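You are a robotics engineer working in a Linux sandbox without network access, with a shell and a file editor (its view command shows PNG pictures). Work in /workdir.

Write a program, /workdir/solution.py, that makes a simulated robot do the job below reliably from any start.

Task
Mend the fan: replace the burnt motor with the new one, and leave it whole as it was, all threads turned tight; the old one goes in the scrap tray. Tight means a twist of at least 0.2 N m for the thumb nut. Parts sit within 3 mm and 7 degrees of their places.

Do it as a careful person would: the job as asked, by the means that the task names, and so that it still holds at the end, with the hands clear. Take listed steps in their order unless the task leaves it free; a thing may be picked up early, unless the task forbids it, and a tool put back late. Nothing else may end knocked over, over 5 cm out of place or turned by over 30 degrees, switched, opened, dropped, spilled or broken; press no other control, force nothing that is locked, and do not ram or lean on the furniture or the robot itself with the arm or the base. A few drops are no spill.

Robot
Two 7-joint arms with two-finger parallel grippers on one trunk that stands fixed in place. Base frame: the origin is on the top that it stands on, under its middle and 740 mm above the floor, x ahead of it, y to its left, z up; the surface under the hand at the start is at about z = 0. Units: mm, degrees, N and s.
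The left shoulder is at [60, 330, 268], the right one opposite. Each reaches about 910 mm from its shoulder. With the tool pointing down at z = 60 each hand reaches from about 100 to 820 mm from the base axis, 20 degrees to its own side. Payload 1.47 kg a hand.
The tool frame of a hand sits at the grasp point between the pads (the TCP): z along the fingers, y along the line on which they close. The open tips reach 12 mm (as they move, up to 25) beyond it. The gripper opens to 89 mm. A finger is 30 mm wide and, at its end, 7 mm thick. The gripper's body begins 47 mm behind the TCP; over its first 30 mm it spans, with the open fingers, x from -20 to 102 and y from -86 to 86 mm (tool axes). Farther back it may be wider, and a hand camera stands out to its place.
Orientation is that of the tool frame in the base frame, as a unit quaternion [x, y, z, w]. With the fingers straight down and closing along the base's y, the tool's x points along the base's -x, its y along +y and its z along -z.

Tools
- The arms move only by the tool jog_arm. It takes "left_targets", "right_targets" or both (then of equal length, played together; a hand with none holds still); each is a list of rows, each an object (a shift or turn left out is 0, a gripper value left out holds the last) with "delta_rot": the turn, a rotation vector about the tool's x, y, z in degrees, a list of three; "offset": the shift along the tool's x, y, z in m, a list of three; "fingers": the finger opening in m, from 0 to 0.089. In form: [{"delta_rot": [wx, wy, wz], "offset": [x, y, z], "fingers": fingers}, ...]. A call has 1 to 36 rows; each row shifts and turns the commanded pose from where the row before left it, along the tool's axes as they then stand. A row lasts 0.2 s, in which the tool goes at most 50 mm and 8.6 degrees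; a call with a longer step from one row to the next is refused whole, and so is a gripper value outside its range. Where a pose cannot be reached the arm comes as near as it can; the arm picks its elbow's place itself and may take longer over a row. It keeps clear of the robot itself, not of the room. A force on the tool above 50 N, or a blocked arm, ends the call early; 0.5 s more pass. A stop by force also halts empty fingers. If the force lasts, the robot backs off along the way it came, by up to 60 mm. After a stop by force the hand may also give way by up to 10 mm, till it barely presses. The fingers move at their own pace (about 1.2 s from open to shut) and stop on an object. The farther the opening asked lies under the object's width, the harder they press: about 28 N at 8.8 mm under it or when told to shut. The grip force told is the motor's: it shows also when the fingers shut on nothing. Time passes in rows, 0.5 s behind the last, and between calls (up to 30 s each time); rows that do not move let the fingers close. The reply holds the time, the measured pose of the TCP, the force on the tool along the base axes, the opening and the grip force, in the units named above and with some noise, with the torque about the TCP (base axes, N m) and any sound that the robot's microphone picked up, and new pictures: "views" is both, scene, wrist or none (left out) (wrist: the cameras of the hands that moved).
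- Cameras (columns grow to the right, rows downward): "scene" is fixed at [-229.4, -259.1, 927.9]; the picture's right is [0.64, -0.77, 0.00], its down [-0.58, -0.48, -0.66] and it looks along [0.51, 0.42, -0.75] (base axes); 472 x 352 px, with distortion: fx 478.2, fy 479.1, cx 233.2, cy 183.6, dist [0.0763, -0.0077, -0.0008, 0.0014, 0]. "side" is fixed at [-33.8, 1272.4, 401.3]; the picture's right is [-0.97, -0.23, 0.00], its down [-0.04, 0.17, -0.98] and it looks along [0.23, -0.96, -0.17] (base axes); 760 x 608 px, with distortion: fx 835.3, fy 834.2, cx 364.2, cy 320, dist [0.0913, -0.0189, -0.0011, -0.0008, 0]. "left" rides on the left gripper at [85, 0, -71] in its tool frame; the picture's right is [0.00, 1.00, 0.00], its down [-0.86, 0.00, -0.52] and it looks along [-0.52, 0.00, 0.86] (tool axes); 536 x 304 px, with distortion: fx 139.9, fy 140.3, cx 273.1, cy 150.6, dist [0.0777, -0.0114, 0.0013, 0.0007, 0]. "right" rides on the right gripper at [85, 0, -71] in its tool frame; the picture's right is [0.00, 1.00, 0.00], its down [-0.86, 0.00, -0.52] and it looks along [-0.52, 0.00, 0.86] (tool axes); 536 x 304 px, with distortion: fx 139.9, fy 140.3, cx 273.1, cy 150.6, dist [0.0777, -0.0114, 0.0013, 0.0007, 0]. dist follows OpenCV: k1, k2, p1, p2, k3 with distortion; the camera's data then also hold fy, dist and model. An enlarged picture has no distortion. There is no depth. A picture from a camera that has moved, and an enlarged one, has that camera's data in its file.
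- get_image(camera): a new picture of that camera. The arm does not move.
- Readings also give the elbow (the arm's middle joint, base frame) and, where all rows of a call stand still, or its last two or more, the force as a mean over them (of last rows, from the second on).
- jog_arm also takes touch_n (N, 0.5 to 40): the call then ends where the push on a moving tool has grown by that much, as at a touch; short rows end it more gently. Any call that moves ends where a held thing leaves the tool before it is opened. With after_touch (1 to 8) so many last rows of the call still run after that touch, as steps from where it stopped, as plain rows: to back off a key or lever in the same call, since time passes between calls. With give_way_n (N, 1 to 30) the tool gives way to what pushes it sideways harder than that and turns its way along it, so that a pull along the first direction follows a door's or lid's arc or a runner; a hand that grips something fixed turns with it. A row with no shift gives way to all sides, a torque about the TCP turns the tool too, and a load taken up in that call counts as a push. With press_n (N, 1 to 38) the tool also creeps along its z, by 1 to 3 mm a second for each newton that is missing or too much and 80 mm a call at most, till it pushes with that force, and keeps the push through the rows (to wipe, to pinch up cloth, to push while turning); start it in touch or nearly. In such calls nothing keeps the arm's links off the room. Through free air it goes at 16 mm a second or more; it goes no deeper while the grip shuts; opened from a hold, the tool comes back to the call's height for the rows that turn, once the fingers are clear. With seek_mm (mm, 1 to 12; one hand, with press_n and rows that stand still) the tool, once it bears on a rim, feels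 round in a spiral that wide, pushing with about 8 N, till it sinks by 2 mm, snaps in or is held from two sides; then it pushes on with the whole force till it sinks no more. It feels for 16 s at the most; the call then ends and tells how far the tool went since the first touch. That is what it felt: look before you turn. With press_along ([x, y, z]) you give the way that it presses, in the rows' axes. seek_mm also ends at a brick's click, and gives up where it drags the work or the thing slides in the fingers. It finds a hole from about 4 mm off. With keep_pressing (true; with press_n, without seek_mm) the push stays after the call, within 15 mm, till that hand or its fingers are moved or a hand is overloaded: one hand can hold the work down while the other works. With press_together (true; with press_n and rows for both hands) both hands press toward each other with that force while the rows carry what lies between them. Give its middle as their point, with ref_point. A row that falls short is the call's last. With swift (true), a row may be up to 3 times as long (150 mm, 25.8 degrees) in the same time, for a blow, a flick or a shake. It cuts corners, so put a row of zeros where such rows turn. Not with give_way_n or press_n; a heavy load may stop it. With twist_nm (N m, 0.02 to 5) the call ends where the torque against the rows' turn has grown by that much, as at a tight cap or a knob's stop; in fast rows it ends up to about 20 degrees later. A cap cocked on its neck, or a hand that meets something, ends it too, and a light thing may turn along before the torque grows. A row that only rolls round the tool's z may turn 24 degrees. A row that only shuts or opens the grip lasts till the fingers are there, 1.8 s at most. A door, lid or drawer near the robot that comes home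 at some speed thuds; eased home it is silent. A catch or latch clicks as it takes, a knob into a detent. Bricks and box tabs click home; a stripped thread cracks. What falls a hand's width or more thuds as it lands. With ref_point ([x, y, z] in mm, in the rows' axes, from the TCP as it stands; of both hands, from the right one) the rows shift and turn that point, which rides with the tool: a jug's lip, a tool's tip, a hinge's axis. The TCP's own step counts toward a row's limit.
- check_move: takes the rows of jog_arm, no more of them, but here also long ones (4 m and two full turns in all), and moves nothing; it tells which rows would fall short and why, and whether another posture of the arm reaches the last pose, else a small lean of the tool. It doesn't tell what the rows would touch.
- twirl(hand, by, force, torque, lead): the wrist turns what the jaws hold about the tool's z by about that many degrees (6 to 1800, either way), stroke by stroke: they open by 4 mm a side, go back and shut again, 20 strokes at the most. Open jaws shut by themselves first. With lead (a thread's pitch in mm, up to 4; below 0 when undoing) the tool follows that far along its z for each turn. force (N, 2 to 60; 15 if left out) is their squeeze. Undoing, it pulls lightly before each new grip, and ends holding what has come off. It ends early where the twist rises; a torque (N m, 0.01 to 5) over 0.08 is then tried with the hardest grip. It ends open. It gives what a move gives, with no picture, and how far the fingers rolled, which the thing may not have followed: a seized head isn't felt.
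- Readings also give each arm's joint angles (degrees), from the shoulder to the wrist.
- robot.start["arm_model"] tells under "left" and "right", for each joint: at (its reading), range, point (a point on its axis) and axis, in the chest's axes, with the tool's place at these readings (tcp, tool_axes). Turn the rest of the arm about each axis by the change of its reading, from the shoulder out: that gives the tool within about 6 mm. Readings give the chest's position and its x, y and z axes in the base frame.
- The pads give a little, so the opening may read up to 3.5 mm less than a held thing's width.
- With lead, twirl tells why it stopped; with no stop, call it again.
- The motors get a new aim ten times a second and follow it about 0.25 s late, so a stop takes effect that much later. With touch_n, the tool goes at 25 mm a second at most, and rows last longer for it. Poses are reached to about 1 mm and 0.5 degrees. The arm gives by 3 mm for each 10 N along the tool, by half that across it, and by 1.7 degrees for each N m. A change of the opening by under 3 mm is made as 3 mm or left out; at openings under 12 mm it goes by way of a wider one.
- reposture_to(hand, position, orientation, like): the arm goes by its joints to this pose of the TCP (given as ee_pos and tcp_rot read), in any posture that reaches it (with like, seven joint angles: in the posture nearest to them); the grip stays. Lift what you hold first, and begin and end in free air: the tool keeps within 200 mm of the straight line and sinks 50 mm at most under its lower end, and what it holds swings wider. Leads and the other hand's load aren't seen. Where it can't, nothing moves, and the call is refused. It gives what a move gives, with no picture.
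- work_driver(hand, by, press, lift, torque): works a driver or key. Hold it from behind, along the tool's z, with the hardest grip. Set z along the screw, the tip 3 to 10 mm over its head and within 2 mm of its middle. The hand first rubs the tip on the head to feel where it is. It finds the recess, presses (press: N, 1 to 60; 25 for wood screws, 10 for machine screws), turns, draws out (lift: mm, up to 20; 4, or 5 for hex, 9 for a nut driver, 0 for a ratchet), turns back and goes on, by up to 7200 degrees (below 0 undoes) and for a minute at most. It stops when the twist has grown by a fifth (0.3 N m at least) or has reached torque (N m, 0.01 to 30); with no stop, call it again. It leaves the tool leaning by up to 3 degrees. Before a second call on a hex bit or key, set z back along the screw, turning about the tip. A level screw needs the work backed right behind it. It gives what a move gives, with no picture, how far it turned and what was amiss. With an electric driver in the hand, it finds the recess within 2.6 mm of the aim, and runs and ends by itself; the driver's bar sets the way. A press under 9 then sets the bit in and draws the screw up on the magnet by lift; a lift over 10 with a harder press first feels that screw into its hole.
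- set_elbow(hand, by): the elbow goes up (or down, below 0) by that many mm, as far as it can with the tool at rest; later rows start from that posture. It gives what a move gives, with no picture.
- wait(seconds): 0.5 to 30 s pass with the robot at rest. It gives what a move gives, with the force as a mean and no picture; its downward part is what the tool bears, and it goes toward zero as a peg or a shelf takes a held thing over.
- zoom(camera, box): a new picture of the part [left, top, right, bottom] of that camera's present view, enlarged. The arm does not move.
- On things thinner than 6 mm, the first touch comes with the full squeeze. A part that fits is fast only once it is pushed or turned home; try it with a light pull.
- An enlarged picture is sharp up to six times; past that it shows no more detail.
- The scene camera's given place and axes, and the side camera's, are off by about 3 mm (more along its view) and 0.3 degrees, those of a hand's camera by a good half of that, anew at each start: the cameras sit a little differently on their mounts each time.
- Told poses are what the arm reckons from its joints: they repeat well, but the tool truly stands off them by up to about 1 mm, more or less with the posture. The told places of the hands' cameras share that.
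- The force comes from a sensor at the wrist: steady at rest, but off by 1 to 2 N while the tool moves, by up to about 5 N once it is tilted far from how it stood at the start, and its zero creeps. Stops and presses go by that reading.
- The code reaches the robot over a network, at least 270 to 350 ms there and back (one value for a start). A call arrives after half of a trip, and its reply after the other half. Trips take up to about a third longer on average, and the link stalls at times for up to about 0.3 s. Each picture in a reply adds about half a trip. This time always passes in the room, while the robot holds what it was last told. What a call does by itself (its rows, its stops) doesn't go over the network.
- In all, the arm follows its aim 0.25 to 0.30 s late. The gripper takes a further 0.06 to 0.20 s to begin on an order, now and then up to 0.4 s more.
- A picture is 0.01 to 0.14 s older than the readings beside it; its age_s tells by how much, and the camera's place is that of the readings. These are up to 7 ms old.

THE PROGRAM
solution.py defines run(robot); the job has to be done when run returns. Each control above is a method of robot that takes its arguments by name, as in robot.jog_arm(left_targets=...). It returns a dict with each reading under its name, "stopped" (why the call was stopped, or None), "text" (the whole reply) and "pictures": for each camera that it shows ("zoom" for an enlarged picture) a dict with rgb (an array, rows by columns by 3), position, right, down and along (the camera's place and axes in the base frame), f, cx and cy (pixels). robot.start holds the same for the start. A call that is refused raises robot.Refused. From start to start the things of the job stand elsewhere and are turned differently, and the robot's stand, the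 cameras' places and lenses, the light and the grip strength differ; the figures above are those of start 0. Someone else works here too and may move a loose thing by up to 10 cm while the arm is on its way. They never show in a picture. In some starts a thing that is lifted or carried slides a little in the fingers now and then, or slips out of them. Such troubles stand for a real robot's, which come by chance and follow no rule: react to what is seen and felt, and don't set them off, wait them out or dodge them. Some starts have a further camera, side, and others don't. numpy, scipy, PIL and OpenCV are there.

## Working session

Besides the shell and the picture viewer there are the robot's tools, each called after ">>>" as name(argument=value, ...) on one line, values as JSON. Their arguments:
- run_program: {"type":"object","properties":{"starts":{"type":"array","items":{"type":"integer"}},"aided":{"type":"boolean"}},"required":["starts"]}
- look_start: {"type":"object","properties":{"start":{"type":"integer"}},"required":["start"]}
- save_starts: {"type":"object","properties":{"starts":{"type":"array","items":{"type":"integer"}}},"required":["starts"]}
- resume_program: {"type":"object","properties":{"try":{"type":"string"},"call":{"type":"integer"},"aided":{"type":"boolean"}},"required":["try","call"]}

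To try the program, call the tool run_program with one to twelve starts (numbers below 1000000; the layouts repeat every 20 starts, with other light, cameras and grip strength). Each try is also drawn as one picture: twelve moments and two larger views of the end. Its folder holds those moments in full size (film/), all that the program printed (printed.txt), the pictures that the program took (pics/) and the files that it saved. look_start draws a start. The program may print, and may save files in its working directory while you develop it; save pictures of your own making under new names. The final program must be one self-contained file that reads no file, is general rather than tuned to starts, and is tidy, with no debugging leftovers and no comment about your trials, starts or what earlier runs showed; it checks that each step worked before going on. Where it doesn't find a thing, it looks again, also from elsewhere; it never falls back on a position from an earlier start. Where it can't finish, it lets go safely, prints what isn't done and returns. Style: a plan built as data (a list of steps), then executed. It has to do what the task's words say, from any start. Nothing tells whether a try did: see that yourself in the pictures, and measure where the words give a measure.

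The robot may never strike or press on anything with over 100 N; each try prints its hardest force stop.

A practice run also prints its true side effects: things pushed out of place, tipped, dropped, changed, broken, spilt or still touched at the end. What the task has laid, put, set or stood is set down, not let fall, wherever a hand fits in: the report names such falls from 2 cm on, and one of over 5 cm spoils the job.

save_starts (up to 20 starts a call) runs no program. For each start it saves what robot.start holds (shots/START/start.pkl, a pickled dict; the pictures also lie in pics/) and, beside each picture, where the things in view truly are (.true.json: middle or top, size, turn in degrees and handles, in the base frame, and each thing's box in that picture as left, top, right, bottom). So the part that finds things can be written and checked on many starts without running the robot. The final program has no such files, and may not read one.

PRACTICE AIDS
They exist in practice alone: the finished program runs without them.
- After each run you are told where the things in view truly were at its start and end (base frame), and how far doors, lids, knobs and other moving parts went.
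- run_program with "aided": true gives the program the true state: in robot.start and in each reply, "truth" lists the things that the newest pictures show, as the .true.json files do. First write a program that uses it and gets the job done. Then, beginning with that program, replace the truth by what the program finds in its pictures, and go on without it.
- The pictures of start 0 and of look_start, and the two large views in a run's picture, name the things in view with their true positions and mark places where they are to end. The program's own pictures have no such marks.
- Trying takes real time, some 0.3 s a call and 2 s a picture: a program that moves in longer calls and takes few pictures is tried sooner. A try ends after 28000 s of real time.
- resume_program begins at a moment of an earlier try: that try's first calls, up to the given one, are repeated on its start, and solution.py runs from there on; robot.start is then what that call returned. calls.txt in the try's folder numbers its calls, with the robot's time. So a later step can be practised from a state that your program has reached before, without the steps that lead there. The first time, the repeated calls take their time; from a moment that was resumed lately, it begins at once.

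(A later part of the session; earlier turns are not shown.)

```bash
cd /workdir && cat src/e_room.py
```

```text
# ------------------------------------------------------------------------------------ planning

HOVER = 205     # the TCP's height at which a hand and its load pass over the fan
HIGH = 380      # and over the leaflet
first = itemgetter(0)

# Ways for shut fingers to bear on the frame's plate from the side, below the guard: the place (x, y) on the
# plate, the hand's swing away from straight out, and its tilt.
HOLDS = [(36, 68, 0, -38), (40, 73, 15, -38), (38, 68, 0, 47), (40, 66, 15, 55), (36, 72, 30, 55)]


def above(pose):
    return pose.at_height(max(HOVER, pose.t[2]))


class Room:
    """What stands round the arms, and the choice of postures and ways that keep clear of it."""

    def __init__(self, arms, things):
        self.arms, self.things = arms, things
        self.low, self.high = np.array([-600.0, -525]), np.array([640.0, 525])    # walls may begin here
        self.failures = []          # (arm, tool pose) that have not worked in the present step

    def other(self, arm):
        return self.arms[arm is self.arms[0]]

    def note(self, thing, pose):
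        """Keep a thing's pose; the parts in the fan go with its frame."""
        thing.pose = pose
        for part in self.things.values():
            if part.place == "fan" and self.things["frame"].pose:
                part.pose = self.seat(part)

    def seat(self, part):
        return self.things["frame"].pose * part.seat

    def bodies(self, *but):
        return [(thing.shape, thing.pose) for thing in self.things.values()
                if thing.pose and thing.place not in ("hand", "lost") and thing not in but]

    def obstacles(self, arm, *but):
        other_hand = self.other(arm).station[1]
        return self.bodies(*but) + [(MAST, Pose()), (COLUMNS, Pose()), (gripper(0), other_hand), (WRIST, other_hand)]

    def elbow_room(self, arm, joints):
        """How many mm each posture has to spare towards the walls, the mast and the other arm."""
        points, other = arm.skeleton(joints), self.other(arm)
        others = other.skeleton(other.station[0][None])[0]
        walls = np.minimum(points[..., :2] - self.low, self.high - points[..., :2]).min((1, 2)) - 125
        mast = MAST.distance(points[:, :-2]).min(1) - 75
        apart = np.linalg.norm(points[:, :-2, None] - others[:-2], axis=3).min((1, 2)) - 135
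        return np.min([walls, mast, apart], 0)

    def strain(self, arm, joints):
        """How awkward each posture is; infinite where it must not be taken."""
        slack = np.minimum(joints - arm.limits[:, 0], arm.limits[:, 1] - joints)
        slack = np.column_stack([slack, joints[:, 3] - 35, np.abs(joints[:, 5]) - 8])
        spare = self.elbow_room(arm, joints)
        cost = 5 * (ramp(-slack, -25, -5) ** 2).sum(1) + 3 * ramp(-spare, -40, 0) ** 2 + (joints[:, 2] / 50) ** 2
        return np.where((slack.min(1) < 5) | (spare < 0), np.inf, cost)

    def postures(self, arm, poses, flipped):
        """Postures for the last of some poses that lie on one straight way, and the way's strain."""
        joints = arm.postures(poses[0], flipped)
        costs = np.zeros(len(joints))
        for pose in poses if len(joints) else ():
            joints, reached = arm.solve(joints, pose)
            costs = np.where(reached, costs + self.strain(arm, joints), np.inf)
        return joints, costs

    def crowding(self, bodies, obstacles, least):
        gaps = np.array([gap(bodies, [obstacle]) for obstacle in obstacles])
        return np.inf if gaps.min() < least else 8 * ((1 - gaps / 25) ** 2).sum()

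    def cost(self, arm, poses, opening, flipped, but=None):
        """How ill it suits an arm to work at the first of these poses, coming by way of the others."""
        cost = sum(20.0 for failed, pose in self.failures if failed is arm
                   and np.linalg.norm(pose.t - poses[0].t) + np.linalg.norm(pose.turn_to(poses[0])) < 40)
        for pose, least in zip(poses, (1.5, 8, 8)):
            cost += self.crowding([(gripper(round(opening)), pose), (WRIST, pose)], self.obstacles(arm, but), least)
        return cost + self.postures(arm, poses, flipped)[1].min(initial=np.inf) if cost < np.inf else cost

    def best_place(self, part, places, arm, grip, flipped):
        """The (cost, place) at which an arm best holds a part; the places come in order of liking."""
        best = (np.inf, None)
        for rank, place in enumerate(places):
            if rank / 20 + 4 < best[0]:
                tool = place * grip.inverse
                cost = rank / 20 + self.cost(arm, [tool, above(tool)], part.handling.opening, flipped, part)
                best = min(best, (cost + np.linalg.norm(tool.t - arm.shoulder) / 300, place), key=first)
        return best

    def best_grip(self, part, onward=(), arms=None):
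        """The (cost, arm, grip, flipped) with which a part is best taken and brought to one of the onward places."""
        best = (np.inf, None, None, False)
        for flipped, arm, grip in product((False, True), arms or self.arms, part.handling.grips()):
            cost = 10.0 * flipped + arm.resting + (180 - grip.lean) / 5
            for places in ([part.pose], onward):
                if places and cost < best[0]:
                    cost += self.best_place(part, places, arm, grip, flipped)[0]
            best = min(best, (cost, arm, grip, flipped), key=first)
        return best

    def best_hold(self, part):
        """The arm that best holds the frame's plate down while the other pulls a part, the poses of its
        way there in the frame's axes, and whether its wrist is flipped."""
        frame, holds = self.things["frame"], []
        for (x, y, swing, tilt), mirror, side in product(HOLDS, (-1, 1), range(0, 360, 90)):
            out = upright(yaw=mirror * swing)([0, 1, 0])
            tool = hand_down([mirror * x, y, 6], mirror * swing - 90 * np.sign(tilt), tilt)
            tool = tool * Pose([15 * np.sign(tilt), 0, -24])
            way = [upright(yaw=side) * tool.shifted(out * far).raised(up) for far, up in ((0, 0), (42, 36), (48, 170))]
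            poses = [frame.pose * pose for pose in way]
            if poses[-1].t[0] > frame.pose.t[0] - 100:
                holds += [(self.cost(arm, poses, 0, flipped, frame) + 4 * (tilt > 0) + 20 * flipped, arm, way, flipped)
                          for arm, flipped in product(self.arms, (False, True))]
        best = (np.inf,)
        for cost, arm, way, flipped in sorted(holds, key=first):
            if cost + 3 < best[0]:
                joints, costs = self.postures(arm, [frame.pose * pose for pose in way + way[:1]], flipped)
                station, arm.station = arm.station, (joints[costs.argmin()], frame.pose * way[0])
                cost += self.best_grip(part, arms=[self.other(arm)])[0]
                arm.station, best = station, min(best, (cost, arm, way, flipped), key=first)
        if best[0] == np.inf:
            raise Trouble("no hand can hold the fan down")
        return best[1:]

    # Travel

    def is_clear(self, arm, start, end):
        """Whether the arm can go evenly by its joints from one posture to another."""
        joints = np.linspace(start, end, int(np.abs((end - start) / [4, 4, 4, 4, 8, 8, 12]).max()) + 3)
        poses, spare, other = arm.tool_poses(joints), self.elbow_room(arm, joints), self.other(arm)
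        if (spare.min() < min(0, spare[0], spare[-1]) - 3
                or min(pose.t[2] for pose in poses) < min(poses[0].t[2], poses[-1].t[2]) - 40
                or arm.load and min(pose.lean for pose in poses) < 135):
            return False
        obstacles = self.obstacles(arm) + other.bodies(other.pose)
        least = min(gap(arm.bodies(pose), obstacles, 20) for pose in (poses[0], poses[-1])) - 3
        return all(gap(arm.bodies(pose), obstacles) > least for pose in poses)

    def route(self, arm, end):
        """A clear chain of postures from the present one to end: direct, lifted, or by some detour."""
        start = arm.joints
        ends = np.array([start, end])
        low = arm.tool_poses(ends)
        high = [pose.at_height(max(pose.t[2], HIGH - 60 * (joints[5] < 0))) for pose, joints in zip(low, ends)]
        up, down = (arm.solve(joints[None], pose)[0][0] for joints, pose in zip(ends, high))
        halfway = []
        for (a, b), joints in ((low, ends.mean(0)[None]), (high, (up + down)[None] / 2)):
            halfway.append(arm.solve(joints, Pose((a.t + b.t) / 2, arm.tool_poses(joints)[0].R))[0][0])
        detours = np.random.default_rng(0).normal(size=(200, 7)) * [40, 25, 20, 20, 25, 10, 0]
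        detours = (up + down) / 2 + detours * np.linspace(0.3, 1.5, 200)[:, None]
        for vias in ([], halfway[:1], [up], [down], [up, down], *([up, via, down] for via in (halfway[1], *detours))):
            chain = [start, *vias, end]
            legs = sorted(zip(chain, chain[1:]), key=lambda leg: -np.abs(leg[1] - leg[0]).max())
            if (all((arm.limits[:, 0] + 5 < via).all() and (via < arm.limits[:, 1] - 5).all() for via in vias)
                    and all(self.is_clear(arm, *leg) for leg in legs)):
                return chain
        return None

    def travel(self, arm, *poses):
        """Bring a hand through free air to the last of these poses, in a posture that suits them all."""
        other = self.other(arm)
        if not other.resting and not other.way_back:
            self.rest(other)
        self.go(arm, poses)

    def go(self, arm, poses):
        joints, costs = self.postures(arm, poses, arm.flipped)
        costs = costs + np.abs(joints - arm.joints)[:, :6].sum(1) / 200
        for choice in np.argsort(costs)[:min(5, np.isfinite(costs).sum())]:
            if np.abs(joints[choice] - arm.joints).max() < 12:
                return arm.settle(poses[-1], within=2)
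            chain = self.route(arm, joints[choice])
            if chain:
                steps = [np.linspace(a, b, int(np.abs(b - a)[:6].max() / 75) + 2)[1:] for a, b in zip(chain, chain[1:])]
                steps = np.vstack(steps)
                steps = steps[np.r_[np.abs(np.diff(steps, axis=0)).max(1) > 2, True]]
                for pose, posture in zip(arm.tool_poses(steps)[:-1] + [poses[-1]], steps):
                    arm.swing(pose, posture)
                return
        raise Trouble(f"the {arm.side} arm has no clear way")

    def rest(self, arm):
        """Put an arm out of the other's way, where its camera overlooks the table."""
        end = self.high[1] if arm.outward > 0 else -self.low[1]
        aside = np.clip(end - 150 - abs(arm.shoulder[1]), 0, 260)
        place = arm.shoulder[:2] + [np.sqrt(370 ** 2 - aside ** 2), arm.outward * aside]
        arm.flipped = False
        self.go(arm, [hand_down([*place, HIGH], arm.outward * aside / 4)])
        arm.resting, arm.rest_posture, arm.station = True, arm.joints, (arm.joints, arm.pose)
```

```bash
cd /workdir && wc src/f_job.py && head -c 29000 src/f_job.py
```

```text
  511  2403 23193 src/f_job.py


# ------------------------------------------------------------------------------------- finding

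TABLE = (-100, -800), (700, 900)
LOOKOUTS = [((420, 200, HIGH), 0), ((300, 420, 300), 60), ((400, 60, 320), 90), ((330, 250, 300), 150)]


class Finder:
    """Finds things with the hand cameras and notes their poses in the room."""

    def __init__(self, room):
        self.room, self.frame = room, room.things["frame"]
        self.chart = None           # of the whole table, from the last survey

    def covers(self, arm, *but):
        """The bodies that may hide something from a hand's camera."""
        return self.room.bodies(self.room.things["leaflet"], *but) + arm.bodies(arm.pose)[2:]

    def confirm(self, arm, thing, guess, play=8.0):
        """Look closely at where a thing is thought to stand, and note its pose if it is there."""
        shape = thing.shape
        view = arm.look(guess(shape.points), margin=play + 6)
        turn = min(np.degrees(play / shape.radius), 12) * (shape.period > 1)
        pose, score = fit(view, shape, guess, [play, play, 0, 0, 0, turn], self.covers(arm, thing))
        if score < 0.45 or (not arm.load and likeness(view, shape, pose) < 0.1):
            return False
        self.room.note(thing, pose)
        return True

    def search(self, arms, chart, thing):
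        """Try the likeliest places for a thing on a chart, with the nearest camera first."""
        for score, guess in chart.search(thing.shape):
            taken = any(np.linalg.norm(pose.t - guess.t) < 0.4 * shape.radius + 5 and pose.t[2] < 3
                        for shape, pose in self.room.bodies(thing))
            if score < 0.1 or taken:
                continue
            if thing.pose:
                guess = upright(*guess.t, thing.pose.yaw + wrap(guess.yaw - thing.pose.yaw, thing.shape.period))
            if thing.shape is LEAFLET:
                self.room.note(thing, guess)
                return True
            if any(self.confirm(arm, thing, guess, 12)
                   for arm in sorted(arms, key=lambda arm: np.linalg.norm(arm.pose.t - guess.t))):
                return True
        return False

    def survey(self, missing):
        """Look over the whole table, from more and more places, till these things are found."""
        for arm in self.room.arms:
            self.room.rest(arm)
        views = [arm.look() for arm in self.room.arms]
        self.note_walls(Chart(views, *TABLE, 3))
        bounds = np.maximum(TABLE[0], self.room.low), self.room.high
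        self.chart = chart = Chart(views, *bounds, 3)
        missing = [thing for thing in missing if not self.search(self.room.arms, chart, thing)]
        for ((x, y, z), yaw), arm in product(LOOKOUTS, self.room.arms):
            if not missing:
                return
            try:
                self.room.travel(arm, hand_down([x, arm.outward * y, z if self.room.things["leaflet"].pose else HIGH],
                                                arm.outward * yaw))
            except Trouble:
                continue
            chart = Chart(chart.views + [arm.look()], *bounds, 3)
            missing = [thing for thing in missing if not self.search([arm], chart, thing)]
        if missing:
            raise Trouble(f"the {missing[0].name} is not to be found")

    def note_walls(self, chart):
        """There is no wall above the mat."""
        mat = chart.layer("mat", 0) > 0.8
        xs, ys = chart.grid[mat.sum(1) > 60, 0, 0], chart.grid[0, mat.sum(0) > 60, 1]
        if len(xs) and len(ys):
            self.room.low[1] = min(self.room.low[1], ys.min())
            self.room.high = np.maximum(self.room.high, [xs.max(), ys.max()])

    def check(self, arm, thing):
        """Look at a thing once more.  If it is not where it was, find it and ask for a new start."""
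        before = thing.pose
        if self.confirm(arm, thing, before):
            return
        near = before.t[:2] - 170, before.t[:2] + 170
        if not self.search([arm], Chart([arm.look(before(thing.shape.points), margin=120)], *near, 2), thing):
            self.room.go(arm, [above(arm.pose)])
            self.survey([thing])
        raise Moved(f"the {thing.name} has been moved")

    def watch(self, arm):
        """Check on those things on the table in whose place a camera now shows bare mat."""
        views = [each.look() for each in self.room.arms]
        for thing in self.room.things.values():
            if thing.place == "table":
                body = thing.pose(np.vstack([points for name, points in thing.shape.colours.items() if name != "mat"]))
                if max(view.sample(view.colour("mat"), view.project(body)[None]).mean() for view in views) > 0.8:
                    self.check(arm, thing)

    def bare_places(self, arm):
        """Poses in which an arm's load would stand free on the mat, the handiest first."""
        chart, shape = self.chart, arm.load.shape
        bare = np.uint8(chart.layer("mat", 0) > 0.5)
        for body, pose in self.room.bodies():
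            cells = (pose(body.points)[:, :2] - chart.low) / chart.cell
            cv2.fillConvexPoly(bare, cv2.convexHull(np.int32(cells[:, ::-1]).copy()), 0)
        free = distance_transform_edt(bare) * chart.cell
        spots = chart.grid[::7, ::7][free[::7, ::7] > 45]
        reach = np.linalg.norm(spots - arm.shoulder[:2], axis=1)
        awkward = np.abs(reach - np.clip(reach, 290, 520)) + 2 * np.maximum(0, 150 - spots[:, 0])
        spots = spots[np.argsort(np.linalg.norm(spots - self.frame.pose.t[:2], axis=1) + 3 * awkward)]
        places = (upright(*spot, 0, yaw) for spot in spots for yaw in range(0, 360, 45))
        return list(islice((place for place in places if chart.lookup(free, place(shape.points[::3])).min() > 33), 400))

    def check_grip(self, arm):
        """See how the load lies in the fingers."""
        part, held = arm.load, arm.pose * arm.grip
        view = arm.look(held(part.shape.points), margin=8)
        twist = 3 * (part.shape.period > 1)
        snug, snug_score = fit(view, part.shape, held, [1.5, 0.7, 0.3, 0.3, 1, twist], axes=arm.pose.R)
        slid, slid_score = fit(view, part.shape, held, [6, 0.7, 8, 1, 12, 2 * twist], axes=arm.pose.R)
        if max(snug_score, slid_score) < 0.4:
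            raise Trouble(f"the {part.name} lies askew in the fingers")
        arm.grip = arm.pose.inverse * (slid if slid_score > snug_score + 0.06 else snug)

    def sits(self, arm, part):
        """Whether the camera shows a part in its place in the fan."""
        self.check(arm, self.frame)
        seat = self.room.seat(part)
        view = arm.look(seat(part.shape.points), margin=10)
        twist = 5 * (part.shape.period > 1)
        pose, score = fit(view, part.shape, seat, [0.5, 0.5, 8, 4, 4, twist], self.covers(arm, part))
        return score > 0.35 and abs(pose.t[2] - seat.t[2]) < 3 and pose.lean < 6


# ----------------------------------------------------------------------------------------- job

class Job:
    """The steps of the plan.  Each goes on from the state it finds, so it can be begun again."""

    def __init__(self, robot):
        link = Link(robot)
        self.arms = [Arm(link, side) for side in ("left", "right")]
        self.things = list_things()
        self.frame = self.things["frame"]
        self.room = Room(self.arms, self.things)
        self.finder = Finder(self.room)
        self.working = None         # the arm that is at work, and the tool pose it is making for

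    @property
    def carrier(self):
        return next((arm for arm in self.arms if arm.load), None)

    # Getting to know the table and the fan

    def survey(self, *things):
        for arm in self.arms:
            arm.move(arm.aim.at_height(max(HIGH, arm.aim.t[2])))
        self.finder.survey(things)

    def calibrate(self, frame):
        """Learn how each camera sits on its hand, by looking at the fan from several sides."""
        for arm in self.arms:
            poses = [hand_down(frame.pose([0, 0, HOVER + 25]), yaw) for yaw in range(0, 360, 15)]
            costs = np.array([self.room.cost(arm, [pose], 89, False) for pose in poses])
            best = np.argmin(costs + np.roll(costs, -12))
            views = []
            for pose in (poses[best], poses[(best + 12) % 24]):
                self.room.travel(arm, pose)
                self.finder.check(arm, frame)
                views.append(arm.look(frame.pose(FRAME.points), margin=8))
            arm.mount, pose = calibrate(views, FRAME, frame.pose)
            self.room.note(frame, pose)

    def note_yaw(self, part):
        """See how a part is turned in the fan."""
        _, arm, grip, arm.flipped = self.room.best_grip(part)
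        self.room.travel(arm, above(part.pose * grip.inverse))
        self.finder.check(arm, self.frame)
        view, covers = arm.look(part.pose(part.shape.points), margin=8), self.finder.covers(arm, part)
        fits = [fit(view, part.shape, part.pose * upright(yaw=yaw), [1, 1, 0, 0, 0, 8], covers)
                for yaw in range(0, part.shape.period, 12)]
        pose, score = max(fits, key=lambda found: found[1])
        if score < 0.4:
            raise Trouble(f"the {part.name} is not seen in the fan")
        part.seat = upright(*part.seat.t, pose.yaw - self.frame.pose.yaw)
        self.room.note(self.frame, self.frame.pose)

    def note_layout(self, *parts):
        """The frame looks the same from its four sides; the parts in it tell which is which."""
        arm = min(self.arms, key=lambda arm: arm.resting)
        poses = [hand_down(self.frame.pose([0, 0, HOVER]), yaw) for yaw in range(0, 360, 30)]
        self.room.travel(arm, min(poses, key=lambda pose: self.room.cost(arm, [pose], 89, arm.flipped)))
        self.finder.check(arm, self.frame)
        view, scores = arm.look(self.frame.pose(circle(70, 40)), margin=8), {}
        for turn in range(0, 360, 90):
            bodies = [(part.shape, self.frame.pose * upright(yaw=turn) * part.seat) for part in parts]
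            scores[turn] = np.mean([fit(view, *body, [1, 1, 0, 0, 0, 1], [b for b in bodies if b is not body])[1]
                                    for body in bodies])
        turn = max(scores, key=scores.get)
        if scores[turn] < 0.5:
            raise Trouble("the parts in the fan are not seen")
        for thing in self.things.values():
            if thing.seat and thing not in parts and thing.shape in (GUARD, WHEEL):
                thing.seat = upright(yaw=-turn) * thing.seat
        self.room.note(self.frame, self.frame.pose * upright(yaw=turn))

    # Taking hold and letting go

    def reach(self, part, places=(), arms=None):
        """Bring an open hand round a part, in a grip that also suits the places it will go to."""
        _, arm, grip, flipped = self.room.best_grip(part, places, arms)
        if arm is None:
            raise Trouble(f"no hand can get at the {part.name}")
        tool, arm.flipped, arm.grip = part.pose * grip.inverse, flipped, grip
        self.working = arm, tool
        self.room.travel(arm, tool, above(tool))
        arm.set_fingers(part.handling.opening)
        self.finder.check(arm, self.frame if part.place == "fan" else part)
        if part.place != "fan":
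            arm.settle((part.pose * grip.inverse).at_height(125))
            self.finder.check(arm, part)
        tool = part.pose * grip.inverse
        if not arm.can_move(tool):
            raise Trouble(f"the {arm.side} hand cannot go down to the {part.name}")
        arm.settle(tool.raised(min(part.shape.high[2] + 10, 75)))
        if arm.move(tool, step=4, touch=6):
            raise Trouble(f"the fingers met something on their way to the {part.name}")
        arm.settle(tool)
        return arm

    def grasp(self, arm, part):
        arm.set_fingers(part.handling.squeeze)
        if not arm.holds(part):
            raise Trouble(f"the fingers missed the {part.name}")
        arm.load, part.place = part, "hand"

    def release(self, arm, place):
        part, arm.load = arm.load, None
        part.place = place
        self.room.note(part, arm.pose * arm.grip)
        arm.set_fingers(part.handling.opening)

    def rise(self, arm):
        """Go straight up to the height of travel, slowly at first."""
        if arm.pose.t[2] < HOVER - 3:
            if arm.move(arm.aim.raised(12), step=3, touch=12):
                raise Trouble(f"the {arm.side} hand is caught")
            arm.move(above(arm.aim), step=20)

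    def fetch(self, part, places):
        """Get a part into a hand, in a grip that suits one of these places.  Where it stands
        awkwardly for that, it is first put down somewhere else."""
        self.recover(part)
        for _ in range(3):
            if part.place == "table":
                arm = self.reach(part, places if self.room.best_grip(part, places)[1] else ())
                self.grasp(arm, part)
                self.rise(arm)
            arm = self.carrier
            if self.room.best_place(part, places, arm, arm.grip, arm.flipped)[1]:
                return
            self.park(part)
        raise Trouble(f"no grip suits the {part.name}")

    def carry(self, places):
        """Bring the load above the best of these places."""
        arm = self.carrier
        _, place = self.room.best_place(arm.load, places, arm, arm.grip, arm.flipped)
        if place is None:
            raise Trouble(f"the {arm.load.name} cannot be brought to its place")
        tool = place * arm.grip.inverse
        self.working = arm, tool
        self.room.travel(arm, tool, above(tool))
        return arm, place

    def lower(self, arm, place, where):
        """Set the load down from above place, by touch."""
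        part, tool = arm.load, place * arm.grip.inverse
        if not arm.can_move(tool):
            raise Trouble(f"the {arm.side} hand cannot go down there")
        arm.move(tool.raised(45), step=25)
        touched = arm.move(tool.raised(12), step=5, touch=4) or arm.move(tool.raised(-6), step=1.5, touch=2.5)
        if not touched or arm.pose.t[2] > tool.t[2] + 10:
            raise Trouble(f"the {part.name} did not come to stand")
        self.release(arm, where)
        part.pose = upright(*part.pose.t[:2], place.t[2], part.pose.yaw)
        self.rise(arm)

    def park(self, part):
        """Put a part that is in the hand down on the mat."""
        arm, place = self.carry(self.finder.bare_places(self.carrier))
        self.finder.watch(arm)
        self.lower(arm, place, "table")
        self.finder.check(arm, part)

    def hold_down(self, part):
        """Hold the frame down with one hand, so that the other can pull a part off."""
        arm, way, flipped = self.room.best_hold(part)
        self.working, arm.flipped = (arm, self.frame.pose * way[0]), flipped
        self.room.travel(arm, *(self.frame.pose * pose for pose in way))
        arm.set_fingers(0)
        self.finder.check(arm, self.frame)
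        tool, *way = (self.frame.pose * pose for pose in way)
        arm.move(way[0], step=25)
        arm.way_back = [tool.raised(10), *way]
        if (arm.move(tool.raised(8), step=5, touch=5) or not arm.move(tool.raised(-5), step=1.5, touch=3)
                or abs(arm.pose.t[2] - tool.t[2]) > 5):
            raise Trouble("the fingers did not come to bear on the frame")
        arm.push(np.array([0, 0, 35.0]))
        arm.station = arm.joints, arm.pose
        return arm

    def end_hold(self, arm):
        way, arm.way_back = arm.way_back, []
        arm.station = arm.rest_posture, arm.tool_poses(arm.rest_posture[None])[0]
        for pose, step in zip(way, (4, 15, 30)):
            arm.move(pose, step=step)

    def recover(self, part):
        """Find a part that has left the fingers."""
        if part.place == "lost":
            arm = self.working[0]
            if self.finder.sits(arm, part):
                part.place = "fan"
            else:
                part.place = "table"
                self.finder.check(arm, part)
            self.room.note(part, part.pose)

    # Taking the fan apart

    def pull(self, part, places=()):
        """Draw a part straight up out of the fan."""
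        holder = self.hold_down(part) if part.tight else None
        arm = self.reach(part, places, [self.room.other(holder)] if holder else None)
        self.grasp(arm, part)
        if holder:
            arm.move(arm.aim.raised(22), step=1.5)
        elif arm.move(arm.aim.raised(part.handling.lead), step=2.5, touch=9):
            arm.push(np.zeros(3))
            self.release(arm, "fan")
            part.tight = True
            raise Trouble(f"the {part.name} sits tight")
        self.rise(arm)
        if holder:
            self.end_hold(holder)

    def take_off(self, part):
        self.recover(part)
        if part.place == "fan":
            self.pull(part)
        if part.place == "hand":
            self.park(part)

    def unscrew(self, nut):
        self.recover(nut)
        if nut.place == "fan":
            arm = self.reach(nut)
            for _ in range(5):
                stopped = arm.twirl(by=-1800, force=30, lead=-1.0)["stopped"]
                if stopped:
                    break
            if not stopped or "come off" not in stopped or not arm.holds(nut):
                raise Trouble(f"the {nut.name} has not come off: {stopped}")
            arm.load, nut.place = nut, "hand"
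            self.rise(arm)
        if nut.place == "hand":
            self.park(nut)

    def scrap(self, motor):
        tray = self.things["tray"]
        spots = sorted(product((-22, 0, 22), repeat=2), key=np.linalg.norm)
        places = [upright(x, y, 4, yaw) for x, y in spots for yaw in range(0, 360, 45)]
        places = [tray.pose * place for place in places if gap([(motor.shape, place.raised(10))], [(TRAY, Pose())]) > 8]
        self.recover(motor)
        if motor.place == "fan":
            self.pull(motor, places if self.room.best_grip(motor, places)[1] else ())
        self.fetch(motor, places)
        arm, place = self.carry(places)
        inside = tray.pose.inverse * place
        self.finder.check(arm, tray)
        self.lower(arm, tray.pose * inside, "tray")

    # Building it up again

    def offer(self, part, rest_at=0.0):
        """Bring a part down into the fan till it touches, rest_at mm above its seat at the most."""
        self.fetch(part, [self.room.seat(part)])
        arm, _ = self.carry([self.room.seat(part)])
        for dx, dy in ((0, 0), (0, 0), (1, 0), (-1, 0), (0, 1), (0, -1)):
            self.finder.check(arm, self.frame)
            self.finder.check_grip(arm)
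            tool = (self.room.seat(part) * arm.grip.inverse).shifted([dx, dy, 0])
            if not arm.can_move(tool):
                raise Trouble(f"the {arm.side} hand cannot go down into the fan")
            arm.settle(tool.raised(part.handling.lead + 12), within=0.7)
            if arm.move(tool.raised(-3), step=2, touch=4) and arm.pose.t[2] < tool.t[2] + rest_at + 2.5:
                return arm, tool
            self.rise(arm)
        raise Trouble(f"the {part.name} does not go into its place")

    def leave(self, arm, part):
        self.release(arm, "fan")
        self.rise(arm)
        if not self.finder.sits(arm, part):
            print(f"the {part.name} does not sit in its place")

    def put_in(self, part):
        if part.place != "fan":
            arm, _ = self.offer(part)
            self.leave(arm, part)

    def snap_on(self, part):
        if part.place != "fan":
            arm, tool = self.offer(part, rest_at=5.5)
            for force in (12, 24, 34, 42):
                if arm.push(np.array([0, 0, force]), rounds=2, until="heard"):
                    break
            arm.push(np.zeros(3))
            if not arm.move(arm.aim.raised(6), step=0.5, touch=3):
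                raise Trouble(f"the {part.name} has not caught")
            arm.push(np.zeros(3))
            self.leave(arm, part)

    def screw_on(self, nut):
        if nut.place != "fan":
            arm, tool = self.offer(nut, rest_at=8.5)
            self.release(arm, "fan")
            for _ in range(5):
                stopped = arm.twirl(by=1800, force=30, lead=1.0, torque=0.3)["stopped"]
                if stopped:
                    break
            if not stopped or "twist" not in stopped or arm.pose.t[2] > tool.t[2] + 3:
                raise Trouble(f"the {nut.name} is not tight: {stopped}")
            self.rise(arm)
            if not self.finder.sits(arm, nut):
                print(f"the {nut.name} does not sit in its place")

    def clear_hands(self):
        for arm in self.arms:
            self.room.rest(arm)

    # Going through the plan

    def back_off(self):
        """Get both hands up into free air."""
        for arm in sorted(self.arms, key=lambda arm: bool(arm.way_back)):
            if arm.way_back:
                self.end_hold(arm)
            elif arm.pose.t[2] < HOVER - 3:
                if not arm.load and arm.read("gripper_force") > 3:
                    arm.set_fingers(min(89, arm.opening + 14))
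                self.rise(arm)

    def carry_out(self, step, names):
        """Do one step, beginning it again where it goes wrong."""
        self.room.failures = []
        for tries_left in range(6, -1, -1):
            try:
                self.back_off()
                return step(self, *(self.things[name] for name in names))
            except Trouble as trouble:
                if not tries_left:
                    raise
                print(f"Beginning a step again: {trouble}")
                if self.working and not isinstance(trouble, (Moved, Slipped)):
                    self.room.failures.append(self.working)

    def give_up(self):
        """Put down what is held and draw back, as far as that can be done."""
        for action in (self.back_off, lambda: self.carrier and self.park(self.carrier.load), self.clear_hands):
            try:
                action()
            except Trouble as trouble:
                print(f"While drawing back: {trouble}")


PLAN = [
    (Job.survey, "leaflet", "tray", "frame", "new motor"),
    (Job.calibrate, "frame"),
    (Job.take_off, "guard"),
    (Job.note_yaw, "wheel"),
    (Job.take_off, "wheel"),
    (Job.note_layout, "burnt motor", "bridge", "first nut", "second nut"),
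    (Job.unscrew, "first nut"),
    (Job.unscrew, "second nut"),
    (Job.take_off, "bridge"),
    (Job.take_off, "grommet"),
    (Job.scrap, "burnt motor"),
    (Job.put_in, "new motor"),
    (Job.put_in, "grommet"),
    (Job.put_in, "bridge"),
    (Job.screw_on, "first nut"),
    (Job.screw_on, "second nut"),
    (Job.put_in, "wheel"),
    (Job.snap_on, "guard"),
    (Job.clear_hands,),
]


def run(robot):
    job = Job(robot)
    for done, (step, *names) in enumerate(PLAN):
        try:
            job.carry_out(step, names)
        except Trouble as trouble:
            print(f"Giving up: {trouble}")
            job.give_up()
            print("Not done:", "; ".join(f"{step.__name__} {', '.join(names)}".replace("_", " ").strip()
                                         for step, *names in PLAN[done:]))
            return
    print("The fan is mended.")
```

```bash
cd /workdir && cat dev/harness.py; echo ------; cat dev/dry.py; echo -----; cat dev/dryall.sh; echo ----; cat dev/xlib.py; echo ----; cat dev/exp.sh; echo ---; cat dev/at.py; echo ---; cat dev/sub.py; ls; ls dev; nproc
```

```text
# ===== development harness (not part of the final program) =====
import pickle as _pk, time as _tm, sys as _sys, os as _os
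np.set_printoptions(precision=1, suppress=True, linewidth=220)
cv2.setNumThreads(1)
_log = open("log.txt", "w", buffering=1); _S = dict(n=0, truth={}, job=None, t0=_tm.time(), fits=[], pic=0)
def _say(*a): print(*a, file=_log)
def _p(p): return f"{p.t} y{p.yaw:.1f}" + (f" l{p.lean:.1f}" if p.lean > .3 else "")
_TN = {"frame": "fan frame", "tray": "scrap tray", "bridge": "motor bridge", "first nut": "thumb nut", "second nut": "thumb nut", "wheel": "fan wheel", "guard": "fan guard"}
def _vs(thing, pose):
    ts = _S["truth"].get(_TN.get(thing.name, thing.name))
    if not ts: return ""
    out = []
    for t in ts:
        off = {"new motor": (-14, 0, 0), "burnt motor": (-14, 0, 0), "fan wheel": (-0.6, 1.2, 0)}.get(t["name"], (0, 0, 0))
        tp = upright(*t["centre"][:2], t["foot_top_z"][0], t["yaw"] + 90) * Pose(off)
        out.append((np.linalg.norm(pose.t - tp.t), f" ERR {pose.t - tp.t} {wrap(pose.yaw - tp.yaw, max(thing.shape.period, 1)):.1f} tilt {t['tilt']}"))
    return min(out)[1]
_call = Link.call
def _logged(self, control, **kw):
    try: r = _call(self, control, **kw)
    except Trouble as e:
        _say(f"  [{_S['n']}] REFUSED {control} {e} {[(k, np.round(v, 2).tolist()) for k, v in kw.items() if k in ('position', 'orientation', 'like')]} {kw.get('hand')} at {[self.readings[s + '_joint angles'] for s in ('left', 'right')]}"); raise
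    _S["n"] += 1
    if r.get("pictures") and r.get("truth") is not None:
        _S["truth"] = {}
        for t in r["truth"]: _S["truth"].setdefault(t["name"], []).append(t)
    if control in ("zoom", "get_image"):
        _S["pic"] = _S["n"]; return r
    if control == "check_move":
        if "every row" not in r["text"]: _say(f"  [{_S['n']}] check_move {r['text']}")
        return r
    side = kw.get("hand") or ("left" if "left_targets" in kw else "right")
    g = lambda k: np.array(self.readings[f"{side}_{k}"], float)
    R = Rotation.from_quat(g("tcp_rot")).as_matrix()
    rows = kw.get(side + "_targets", [])
    opts = {k: v for k, v in kw.items() if k not in (side + "_targets", "hand", "position", "orientation", "like")}
    if "like" in kw and np.abs(np.array(kw["like"]) - g("joint angles")).max() > 3: opts["LIKE"] = np.array(kw["like"]).round().astype(int).tolist()
    fing = [row["fingers"] for row in rows if "fingers" in row]
    extra = [l for l in r["text"].split("\n") if not l.startswith(("left_", "right_", "chest", "time_s", "head pan", "stopped in row", "stops so far")) and "joints allow" not in l]
    _say(f"  [{_S['n']}] t={self.readings['time_s']:.0f} {side[0]} {control[:4]}{len(rows) or ''} {opts or ''}{fing or ''} p={g('ee_pos')} y{np.degrees(np.arctan2(R[1,0],R[0,0])):.0f} l{180-Pose(R=R).lean:.1f} F={g('contact_force')} w={g('grip_width')} g={g('gripper_force')} j={g('joint angles').round().astype(int)} {(r['stopped'] or '').replace('the force on the tool changed by as much as was asked', 'TOUCH').split('; the commanded')[0][:140]} {' | '.join(extra)[:160]}")
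    return r
Link.call = _logged
_fit = fit
def fit(view, shape, guess, play, others=(), axes=np.eye(3)):
    pose, score = _fit(view, shape, guess, play, others, axes)
    job = _S["job"]; cands = [t for t in job.things.values() if t.shape is shape]
    thing = min(cands, key=lambda t: np.linalg.norm(t.pose.t - guess.t) if t.pose and t.place != "hand" else 0 if t.place == "hand" and guess.t[2] > 100 else 999)
    who = _sys._getframe(1).f_code.co_name
    _say(f"    fit {who} #{_S['pic']} {thing.name} s={score:.2f} like={likeness(view, shape, pose):.2f} {_p(pose)} d={(pose.t - guess.t) @ axes} {guess.turn_to(pose)}{_vs(thing, pose)}")
    names = {id(v): k for k, v in globals().items() if isinstance(v, Shape)}
    _S["fits"].append(dict(n=_S["pic"], who=who, shape=names[id(shape)], guess=(guess.t, guess.R), pose=(pose.t, pose.R), play=list(play), axes=axes, score=score,
        others=[(names.get(id(s)), p.t, p.R) for s, p in others], camera=(view.camera.t, view.camera.R), fingers=[(s.boxes[1, 1].max(), p.t, p.R) for s, p in view.fingers], truth=_S["truth"]))
    return pose, score
_calibrate = calibrate
def calibrate(*a):
    m, p = _calibrate(*a); _say("    mount", m.round(2).tolist(), _p(p), _vs(_S["job"].frame, p)); return m, p
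_search = Chart.search
def _searched(self, shape, *a, **k):
    r = _search(self, shape, *a, **k); _say("    search", [k for k, v in globals().items() if v is shape], [(round(s, 2), p.t[:2].round().tolist(), round(p.yaw)) for s, p in r]); return r
Chart.search = _searched
_carry_out = Job.carry_out
def _carried(self, step, names):
    _S["job"] = self
    _say(f"== {step.__name__} {names} call {_S['n']} real {_tm.time() - _S['t0']:.0f} cpu {_tm.process_time():.0f}")
    try: return _carry_out(self, step, names)
    finally:
        _pk.dump(_S["fits"], open("fits.pkl", "wb"))
        _pk.dump(dict(things={k: (t.pose and (t.pose.t, t.pose.R), t.seat and (t.seat.t, t.seat.R), t.place, t.tight) for k, t in self.things.items()},
                      mounts=[a.mount for a in self.arms], low=self.room.low, high=self.room.high), open(f"state_{_S['n']:04d}.pkl", "wb"))
Job.carry_out = _carried
_print = print
def print(*a, **k):
    _print(*a, **k)
    if "file" not in k: _print("!!", *a, file=_log)
if globals().get("STEPS"): PLAN = PLAN[:STEPS]
------
import os; os.environ['OMP_NUM_THREADS']=os.environ['OPENBLAS_NUM_THREADS']='1'
exec(open('/workdir/dev/base.py').read())
V=int(os.environ.get('V',0)); JIT=int(os.environ.get('JIT',0))
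class Fake:
    class Refused(Exception): pass
    def __init__(s,n):
        s.start=start_of(n); s.n=n; s.t=0; s.log=[]
    def reply(s,arm,j,pose,stopped=None,**kw):
        lim=np.minimum(j-arm.limits[:,0],arm.limits[:,1]-j).min()
        if lim<0: s.log.append(f'LIMIT {arm.side} {j.round()}')
        r={arm.side+'_joint angles':j,arm.side+'_ee_pos':pose.t,arm.side+'_tcp_rot':Rotation.from_matrix(pose.R).as_quat(),'stopped':stopped,'text':'heard'}
        r.update({arm.side+'_'+k:v for k,v in kw.items()}); return r
    def arm(s,side): return s.job.arms[side=='right']
    def reposture_to(s,hand,position,orientation,like):
        a=s.arm(hand); p=Pose(position,Rotation.from_quat(orientation).as_matrix()); j,ok=a.solve(np.array([like]),p); s.t+=3
        if V>1: print('     swing',hand,p.t.round(),j[0].round())
        return s.reply(a,j[0],p)
    def check_move(s,**k): return {'text':'every row is in reach','stopped':None}
    def twirl(s,hand,by,**k):
        a=s.arm(hand); s.t+=165
        if by<0: return s.reply(a,a.joints,a.pose,'come off',grip_width=24.8,gripper_force=28)
        return s.reply(a,a.joints,a.pose.raised(-8),'twist',grip_width=37,gripper_force=0)
    def jog_arm(s,left_targets=None,right_targets=None,touch_n=None):
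        a=s.arm('left' if left_targets else 'right'); p=a.pose; j=a.joints[None]; kw={}; stopped=None; s.t+=.8
        for row in left_targets or right_targets:
            s.t+=.2
            q=p*Pose(np.array(row.get('offset',[0,0,0]))*1000,spin(*row.get('delta_rot',[0,0,0])))
            if 'fingers' in row:
                w=row['fingers']*1000; part=s.part
                if w<20 and part is not None and a.pose.t[2]<150 and a.pose.lean>155: kw=dict(grip_width=part.handling.width,gripper_force=28)
                else: kw=dict(grip_width=w,gripper_force=0)
            if touch_n:
                if a.load and q.t[2]<p.t[2]:
                    c=q*a.grip; seat=s.job.room.seat(a.load)
                    z=seat.t[2]+{NUT:8}.get(a.load.shape,0) if np.linalg.norm((c.t-seat.t)[:2])<5 else 4 if a.load.name=='burnt motor' else 0
                    if c.t[2]<z: stopped='as much as was asked'
                elif a.load and s.step=='snap_on' and np.linalg.norm((q*a.grip).t-s.job.room.seat(a.load).t)<5: stopped='as much as was asked'
                elif a.way_back and min(q([15,0,24])[2],q([-15,0,24])[2])<6: stopped='as much as was asked'
            if stopped: break
            p=q; j,ok=a.solve(j,p)
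            if not ok[0]: s.log.append('UNREACHED')
        return s.reply(a,j[0],p,stopped,**kw)
Arm.push=lambda s,*a,**k: True
LAY=[(110,321,282,-164,503,170),(160,194,308,-5,427,118),(10,26,137,157,394,52),(-40,230,105,-1,481,-110),(110,351,236,178,511,83),(160,189,411,-147,436,35),(-40,176,150,-78,510,-62),(60,270,242,0,474,20),(10,228,210,-152,462,13),(60,323,91,-40,518,110),(60,251,367,78,459,63),(60,184,297,63,425,45),(60,311,303,70,472,20),(60,212,359,145,471,82),(-140,72,138,-161,435,-94),(60,245,206,-64,473,-67),(110,295,269,-140,518,142),(10,193,243,66,437,-81),(10,59,213,-141,493,-66),(-40,144,159,-75,398,3)]
def setup(n):
    T=truth_of(n); P={'truth':list(T.values())}
    yf,mx,my,ma,lx,ly=LAY[n]
    poses={'frame':upright(180,yf),'leaflet':truth_pose(P,'leaflet'),'new motor':upright(mx,my,0,ma+90)*Pose([-14,0,0])}
    poses['tray']=upright(240,yf-360)
    if JIT:
        rng=np.random.default_rng(n+1000*JIT)
        for _ in range(200):
            a=rng.uniform(0,6.3); p=upright(*(poses['new motor'].t[:2]+rng.uniform(30,100)*np.array([np.cos(a),np.sin(a)])),0,rng.uniform(0,360))
            if p.t[0]>0 and gap([(NEW_MOTOR,p)],[(FRAME,poses['frame']),(LEAFLET,poses['leaflet']),(MAST,Pose()),(COLUMNS,Pose())],40)>=30: poses['new motor']=p; break
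    return poses,yf
def dry(n):
    poses,yf=setup(n); robot=Fake(n); job=Job(robot); robot.job=job; room=job.room; F=job.finder
    def survey(missing):
        for arm in room.arms: room.rest(arm)
        room.low[1]=min(room.low[1],yf-640); room.high=np.maximum(room.high,[625,yf+655])
        for t in missing: room.note(t,poses[t.name])
    F.survey=survey; F.check=lambda *a: None; F.check_grip=lambda a: None; F.sits=lambda *a: True
    class C:
        lookup=Chart.lookup; low=np.array([-100,-800]); cell=3; grid=np.stack(np.meshgrid(np.arange(-100,700,3.),np.arange(-800,900,3.),indexing='ij'),-1)
        def layer(s,*a):
            g=s.grid; m=((g[...,0]>-65)&(g[...,0]<625)&(g[...,1]>yf-640)&(g[...,1]<yf+655)).astype(np.uint8)
            for sh,p in [(job.things[k].shape,p) for k,p in poses.items()]+[(MAST,Pose())]:
                cv2.fillConvexPoly(m,cv2.convexHull(np.int32((p(sh.points)[:,:2]-[-100,-800])/3)[:,::-1].copy()),0)
            for y in (-330,330): cv2.circle(m,((y+800)//3,160//3),25,0,-1)
            return m
    F.chart=C(); F.watch=lambda a: None
    global fit,calibrate
    fit=lambda v,sh,g,*a,**k:(g,.9); calibrate=lambda v,sh,p:(np.zeros(6),p); Arm.look=lambda *a,**k:None
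    out=[]; t0=time.time(); bh=room.best_hold
    def best_hold(part):
        a,w,fl=bh(part); out.append(f'hold:{a.side[0]}{"F"*fl}({w[0].t[0]:.0f},{w[0].t[1]:.0f},{np.degrees(np.arctan2(w[0].R[1,0],w[0].R[0,0])):.0f},{180-w[0].lean:.0f})'); return a,w,fl
    room.best_hold=best_hold
    for step,*names in PLAN:
        robot.step=step.__name__; robot.part=job.things[names[0]] if names and job.things[names[0]].handling else None
        t1=time.time()
        try: job.carry_out(step,names)
        except Trouble as e: out.append(f'FAIL {step.__name__} {names} {e}'); break
        if robot.part and job.working and step is not Job.note_yaw:
            a=job.working[0]; p=robot.part
            out.append(f"{p.name.split()[0][:4]}:{a.side[0]}{'F' if a.flipped else ''}"+(f"({p.pose.t[0]:.0f},{p.pose.t[1]:.0f})" if p.place!='fan' else ''))
        if V: print('  ',step.__name__,names,out[-1:],round(time.time()-t1,1))
    print(n,f'yf={yf:.0f} motor={poses["new motor"].t[:2].round()} sim={robot.t:.0f} cpu={time.time()-t0:.0f}',' '.join(out),sorted(set(robot.log))[:4],flush=True)
if __name__=='__main__':
    for n in map(int,sys.argv[1:]): dry(n)
-----
(timeout 550 python dev/dry.py 0 1 2 3 4 5 6 7 8 9 > /tmp/a.txt 2>&1 &  timeout 550 python dev/dry.py 10 11 12 13 14 15 16 17 18 19 > /tmp/b.txt 2>&1; wait); cat /tmp/a.txt /tmp/b.txt | uniq -c
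----
def helpers(robot, job, a, names):
    def truth(tag=""):
        r = robot.zoom(camera=a.side, box=[150, 20, 400, 280])
        _print("   ", tag, [(t["name"][:9], t["centre"], t["yaw"], t["tilt"], t["foot_top_z"][0]) for t in r["truth"] if t["name"] in names])
        return {t["name"]: t for t in r["truth"]}
    def show(tag, r): _print(tag, a.pose.t, "F", a.force, "Tz", round(a.read("ft_torque")[2], 3), "w", a.opening, "j7", a.joints[6].round(), (r["stopped"] or "")[:90], [l[:150] for l in r["text"].split("\n") if "heard" in l or "rolled" in l or "went" in l or "sank" in l])
    def turn(angle, step, **k):
        n = int(round(abs(angle) / step)); d = angle / n
        return a.jog([{"delta_rot": [0, 0, d], "offset": [0, 0, d / 360 / 1000]}] * n + [{}, {}], **k)
    return truth, show, turn
----
#!/bin/bash
# usage: exp.sh FILE  -> solution.py = sources + arm model + FILE
cd /workdir
cat src/[a-f]_*.py > solution.py
python - >> solution.py <<'PY'
import pickle
s=pickle.load(open('/workdir/shots/0/start.pkl','rb'))
import json,numpy as np
print("false = False; _MODEL =", json.dumps(s['arm_model'],default=lambda a:np.asarray(a).tolist()))
print("_LENS =", json.dumps({k:{n:np.asarray(v).tolist() for n,v in s['pictures'][k].items() if n!='rgb'} for k in ('left','right')}))
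print("_TOOLS =", json.dumps({k:[np.asarray(s[k+'_ee_pos']).tolist(),np.asarray(s[k+'_tcp_rot']).tolist()] for k in ('left','right')}))
print('''
def resumed_job(robot):
    r = robot.wait(seconds=0.5)
    robot.start.update({k: v for k, v in r.items() if k != "pictures"}); robot.start["arm_model"] = _MODEL
    robot.start["pictures"] = {k: robot.get_image(camera=k)["pictures"][k] for k in ("left", "right")}
    return Job(robot)
''')
PY
cat dev/harness.py $1 >> solution.py
python -c "compile(open('solution.py').read(),'s','exec')"
---
exec(open('/workdir/dev/base.py').read())
import re
def job_at(run,call,robot=None):
    s=int(run.split('start')[1])%20
    class R:
        class Refused(Exception): pass
        start=start_of(s)
    job=Job(robot or R()); rd=job.arms[0].link.readings
    for l in open(f'/workdir/runs/{run}/log.txt'):
        m=re.match(r'\s+\[(\d+)\] t=\d+ (.) .*p=\[(.*?)\].* w=(\S+) g=(\S+) j=\[(.*?)\]',l)
        if m and int(m[1])<=call:
            a=job.arms[m[2]=='r']; j=np.array(m[6].split(),float); p=a.tool_poses(j[None])[0]
            rd.update({a.side+'_joint angles':j,a.side+'_ee_pos':np.array(m[3].split(),float),a.side+'_tcp_rot':Rotation.from_matrix(p.R).as_quat(),a.side+'_grip_width':float(m[4]),a.side+'_gripper_force':float(m[5])})
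    f=[f for f in sorted(glob.glob(f'/workdir/runs/{run}/state_*.pkl')) if int(f[-8:-4])<=call][-1]; st=pickle.load(open(f,'rb'))
    for k,(p,seat,place,tight) in st['things'].items():
        t=job.things[k]; t.pose=p and Pose(*p); t.seat=seat and Pose(*seat); t.place=place
    job.room.low,job.room.high=st['low'],st['high']
    for a,m in zip(job.arms,st['mounts']): a.mount=m; a.aim=a.pose; a.resting=a.pose.t[2]>370; a.station=a.joints,a.pose; a.rest_posture=a.joints
    return job
---
def sub(f,a,b,n=1):
    f='/workdir/'+(f if '/' in f else __import__('glob').glob('/workdir/src/'+f+'_*.py')[0][9:])
    s=open(f).read(); assert s.count(a)==n,(f,a,s.count(a)); open(f,'w').write(s.replace(a,b))
build.sh
dev
last.sh
lg.sh
mont.py
pics
runs
shots
solution.py
src
start0
at.py
base.py
d1.py
d2.py
d3.py
dims.py
dry.py
dryall.sh
e1.py
e10.py
e11.py
e12.py
e13.py
e2.py
e3.py
e4.py
e5.py
e6.py
e7.py
e8.py
e9.py
exp.sh
harness.py
hold0.py
kin0.py
lib0.py
model16.py
ortho.py
p1.py
pm.py
refit.py
sub.py
t1.py
t10.py
t2.py
t3.py
t4.py
t5.py
t6.py
t7.py
t8.py
t9.py
x1.py
x2.py
x3.py
x4.py
xlib.py
2
```

```bash
cd /workdir && cat dev/base.py; cat lg.sh; ls runs 2>/dev/null | tail -20; cat dev/x4.py | tail -60
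```

```text
import pickle, sys, glob, time, json, os
for f in sorted(glob.glob('/workdir/src/[a-f]_*.py')): exec(compile(open(f).read(), f, 'exec'))
np.set_printoptions(precision=2, suppress=True, linewidth=200)
_src=open('/workdir/dev/dims.py').read()
exec(_src[_src.index('def L(n)'):])
def start_of(s): return pickle.load(open(f'/workdir/shots/{s}/start.pkl','rb'))
def truth_of(s):
    out={}
    for f in glob.glob(f'/workdir/shots/{s}/pics/*.true.json'):
        d=json.load(open(f))
        for t in (d if isinstance(d,list) else d['things']): out.setdefault(t['name'],t)
    return out
def pics_of(run):
    """call number -> picture dict"""
    run='/workdir/runs/'+run
    calls=[int(l.split()[0]) for l in open(run+'/calls.txt') if l.split()[-1] in('zoom','get_image')]
    files=sorted((f for f in glob.glob(run+'/pics/*.png') if not os.path.basename(f).startswith('000')),key=lambda f:int(os.path.basename(f).split('_')[0]))
    if int(os.path.basename(run)[:3])<=24:
        for k in [int(l.split(']')[0][3:]) for l in open(run+'/log.txt') if 'REFUSED' in l]: calls=[c+(c>=k) for c in calls]
    if len(calls)!=len(files): print('pictures',len(calls),len(files))
    return dict(zip(calls,files))
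def pic(f):
    d=json.load(open(f[:-4]+'.json')); d['rgb']=cv2.imread(f)[:,:,::-1]; return d
def fits_of(run):
    P=pics_of(run); out=[]
    for r in pickle.load(open(f'/workdir/runs/{run}/fits.pkl','rb')):
        if r['who']=='calibrate' or r['n'] not in P: continue
        r['file']=P[r['n']]; r['run']=run; out.append(r)
    return out
def load_fit(r):
    v=View(pic(r['file']),fingers=[(gripper(round(2*o)) if 0 else gripper(round(r.get('opening',0))),Pose(t,R)) for o,t,R in r['fingers']]); v.camera=Pose(*r['camera']); v.eye=v.camera.t
    return v,globals()[r['shape']],Pose(*r['guess']),Pose(*r['pose']),[(globals()[s],Pose(t,R)) for s,t,R in r['others'] if s]
#!/bin/bash
# usage: lg.sh RUN FROMCALL TOCALL [width]
awk -v a=$2 -v b=$3 '{ if (match($0,/^  \[[0-9]+\]/)) n=substr($0,4,RLENGTH-4)+0; if (n>=a && n<=b) print }' /workdir/runs/$1/log.txt | sed -e 's/  */ /g' -e 's/\[ /[/g' -e 's/ \]/]/g' -e "s/{'touch_n': /{T/" -e 's/ tilt 0$//' -e 's/stopped in row \([0-9]*\) ([a-z]* hand):/@\1/' | cut -c1-${4:-200}
019_start2
019_start5
020_start0
020_start14
021_start0
021_start1
021_start14
021_start16
021_start17
021_start18
021_start19
021_start2
021_start5
021_start9
022_start14
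023_start14
024_start14
025_start18
026_start18
027_start18
def helpers(robot, job, a, names):
    def truth(tag=""):
        r = robot.zoom(camera=a.side, box=[150, 20, 400, 280])
        _print("   ", tag, [(t["name"][:9], t["centre"], t["yaw"], t["tilt"], t["foot_top_z"][0]) for t in r["truth"] if t["name"] in names])
        return {t["name"]: t for t in r["truth"]}
    def show(tag, r): _print(tag, a.pose.t, "F", a.force, "Tz", round(a.read("ft_torque")[2], 3), "w", a.opening, "j7", a.joints[6].round(), (r["stopped"] or "")[:90], [l[:150] for l in r["text"].split("\n") if "heard" in l or "rolled" in l or "went" in l or "sank" in l])
    def turn(angle, step, **k):
        n = int(round(abs(angle) / step)); d = angle / n
        return a.jog([{"delta_rot": [0, 0, d], "offset": [0, 0, d / 360 / 1000]}] * n + [{}, {}], **k)
    return truth, show, turn
def run(robot):
    job = resumed_job(robot); _S["job"] = job; a, b = job.arms
    np.set_printoptions(precision=2)
    a.jog([{"offset": [0, 0, -.02]}] * 4)
    def test(tag, calls, **k):
        p = a.pose; out = []
        for rows in calls: a.jog(rows, **k); out.append(p.inverse(a.pose.t))
        _print(tag, out[-1], p.turn_to(a.pose), [round(float(np.abs(o).max()), 1) for o in out[:-1]])
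    for ax in range(3):
        e = np.eye(3)[ax] / 1000
        for d in (.04, .14, -.04, -.14): test(f"ax{ax} 36x{d}", [[{"offset": (e * d).tolist()}] * 36])
        test(f"ax{ax} 10 calls x0.3", [[{"offset": (e * .3).tolist()}]] * 10)
        test(f"ax{ax} 5 calls x-0.6", [[{"offset": (e * -.6).tolist()}]] * 5)
    test("roll+lead", [[{"offset": [0, 0, .0001], "delta_rot": [0, 0, 4]}] * 30])
    test("roll-lead", [[{"offset": [0, 0, -.0001], "delta_rot": [0, 0, -4]}] * 30])
    test("roll+lead .5 once", [[{"offset": [0, 0, .0005], "delta_rot": [0, 0, 4]}] + [{"delta_rot": [0, 0, 4]}] * 5] * 5)
    test("roll-lead .5 once twist", [[{"offset": [0, 0, -.0005], "delta_rot": [0, 0, -4]}] + [{"delta_rot": [0, 0, -4]}] * 5] * 5, twist_nm=.1)
    test("zero calls", [[{}]] * 8)
    test("up-down", [[{"offset": [0, 0, -.02]}] * 3, [{"offset": [0, 0, .002]}] * 30] * 4)
```

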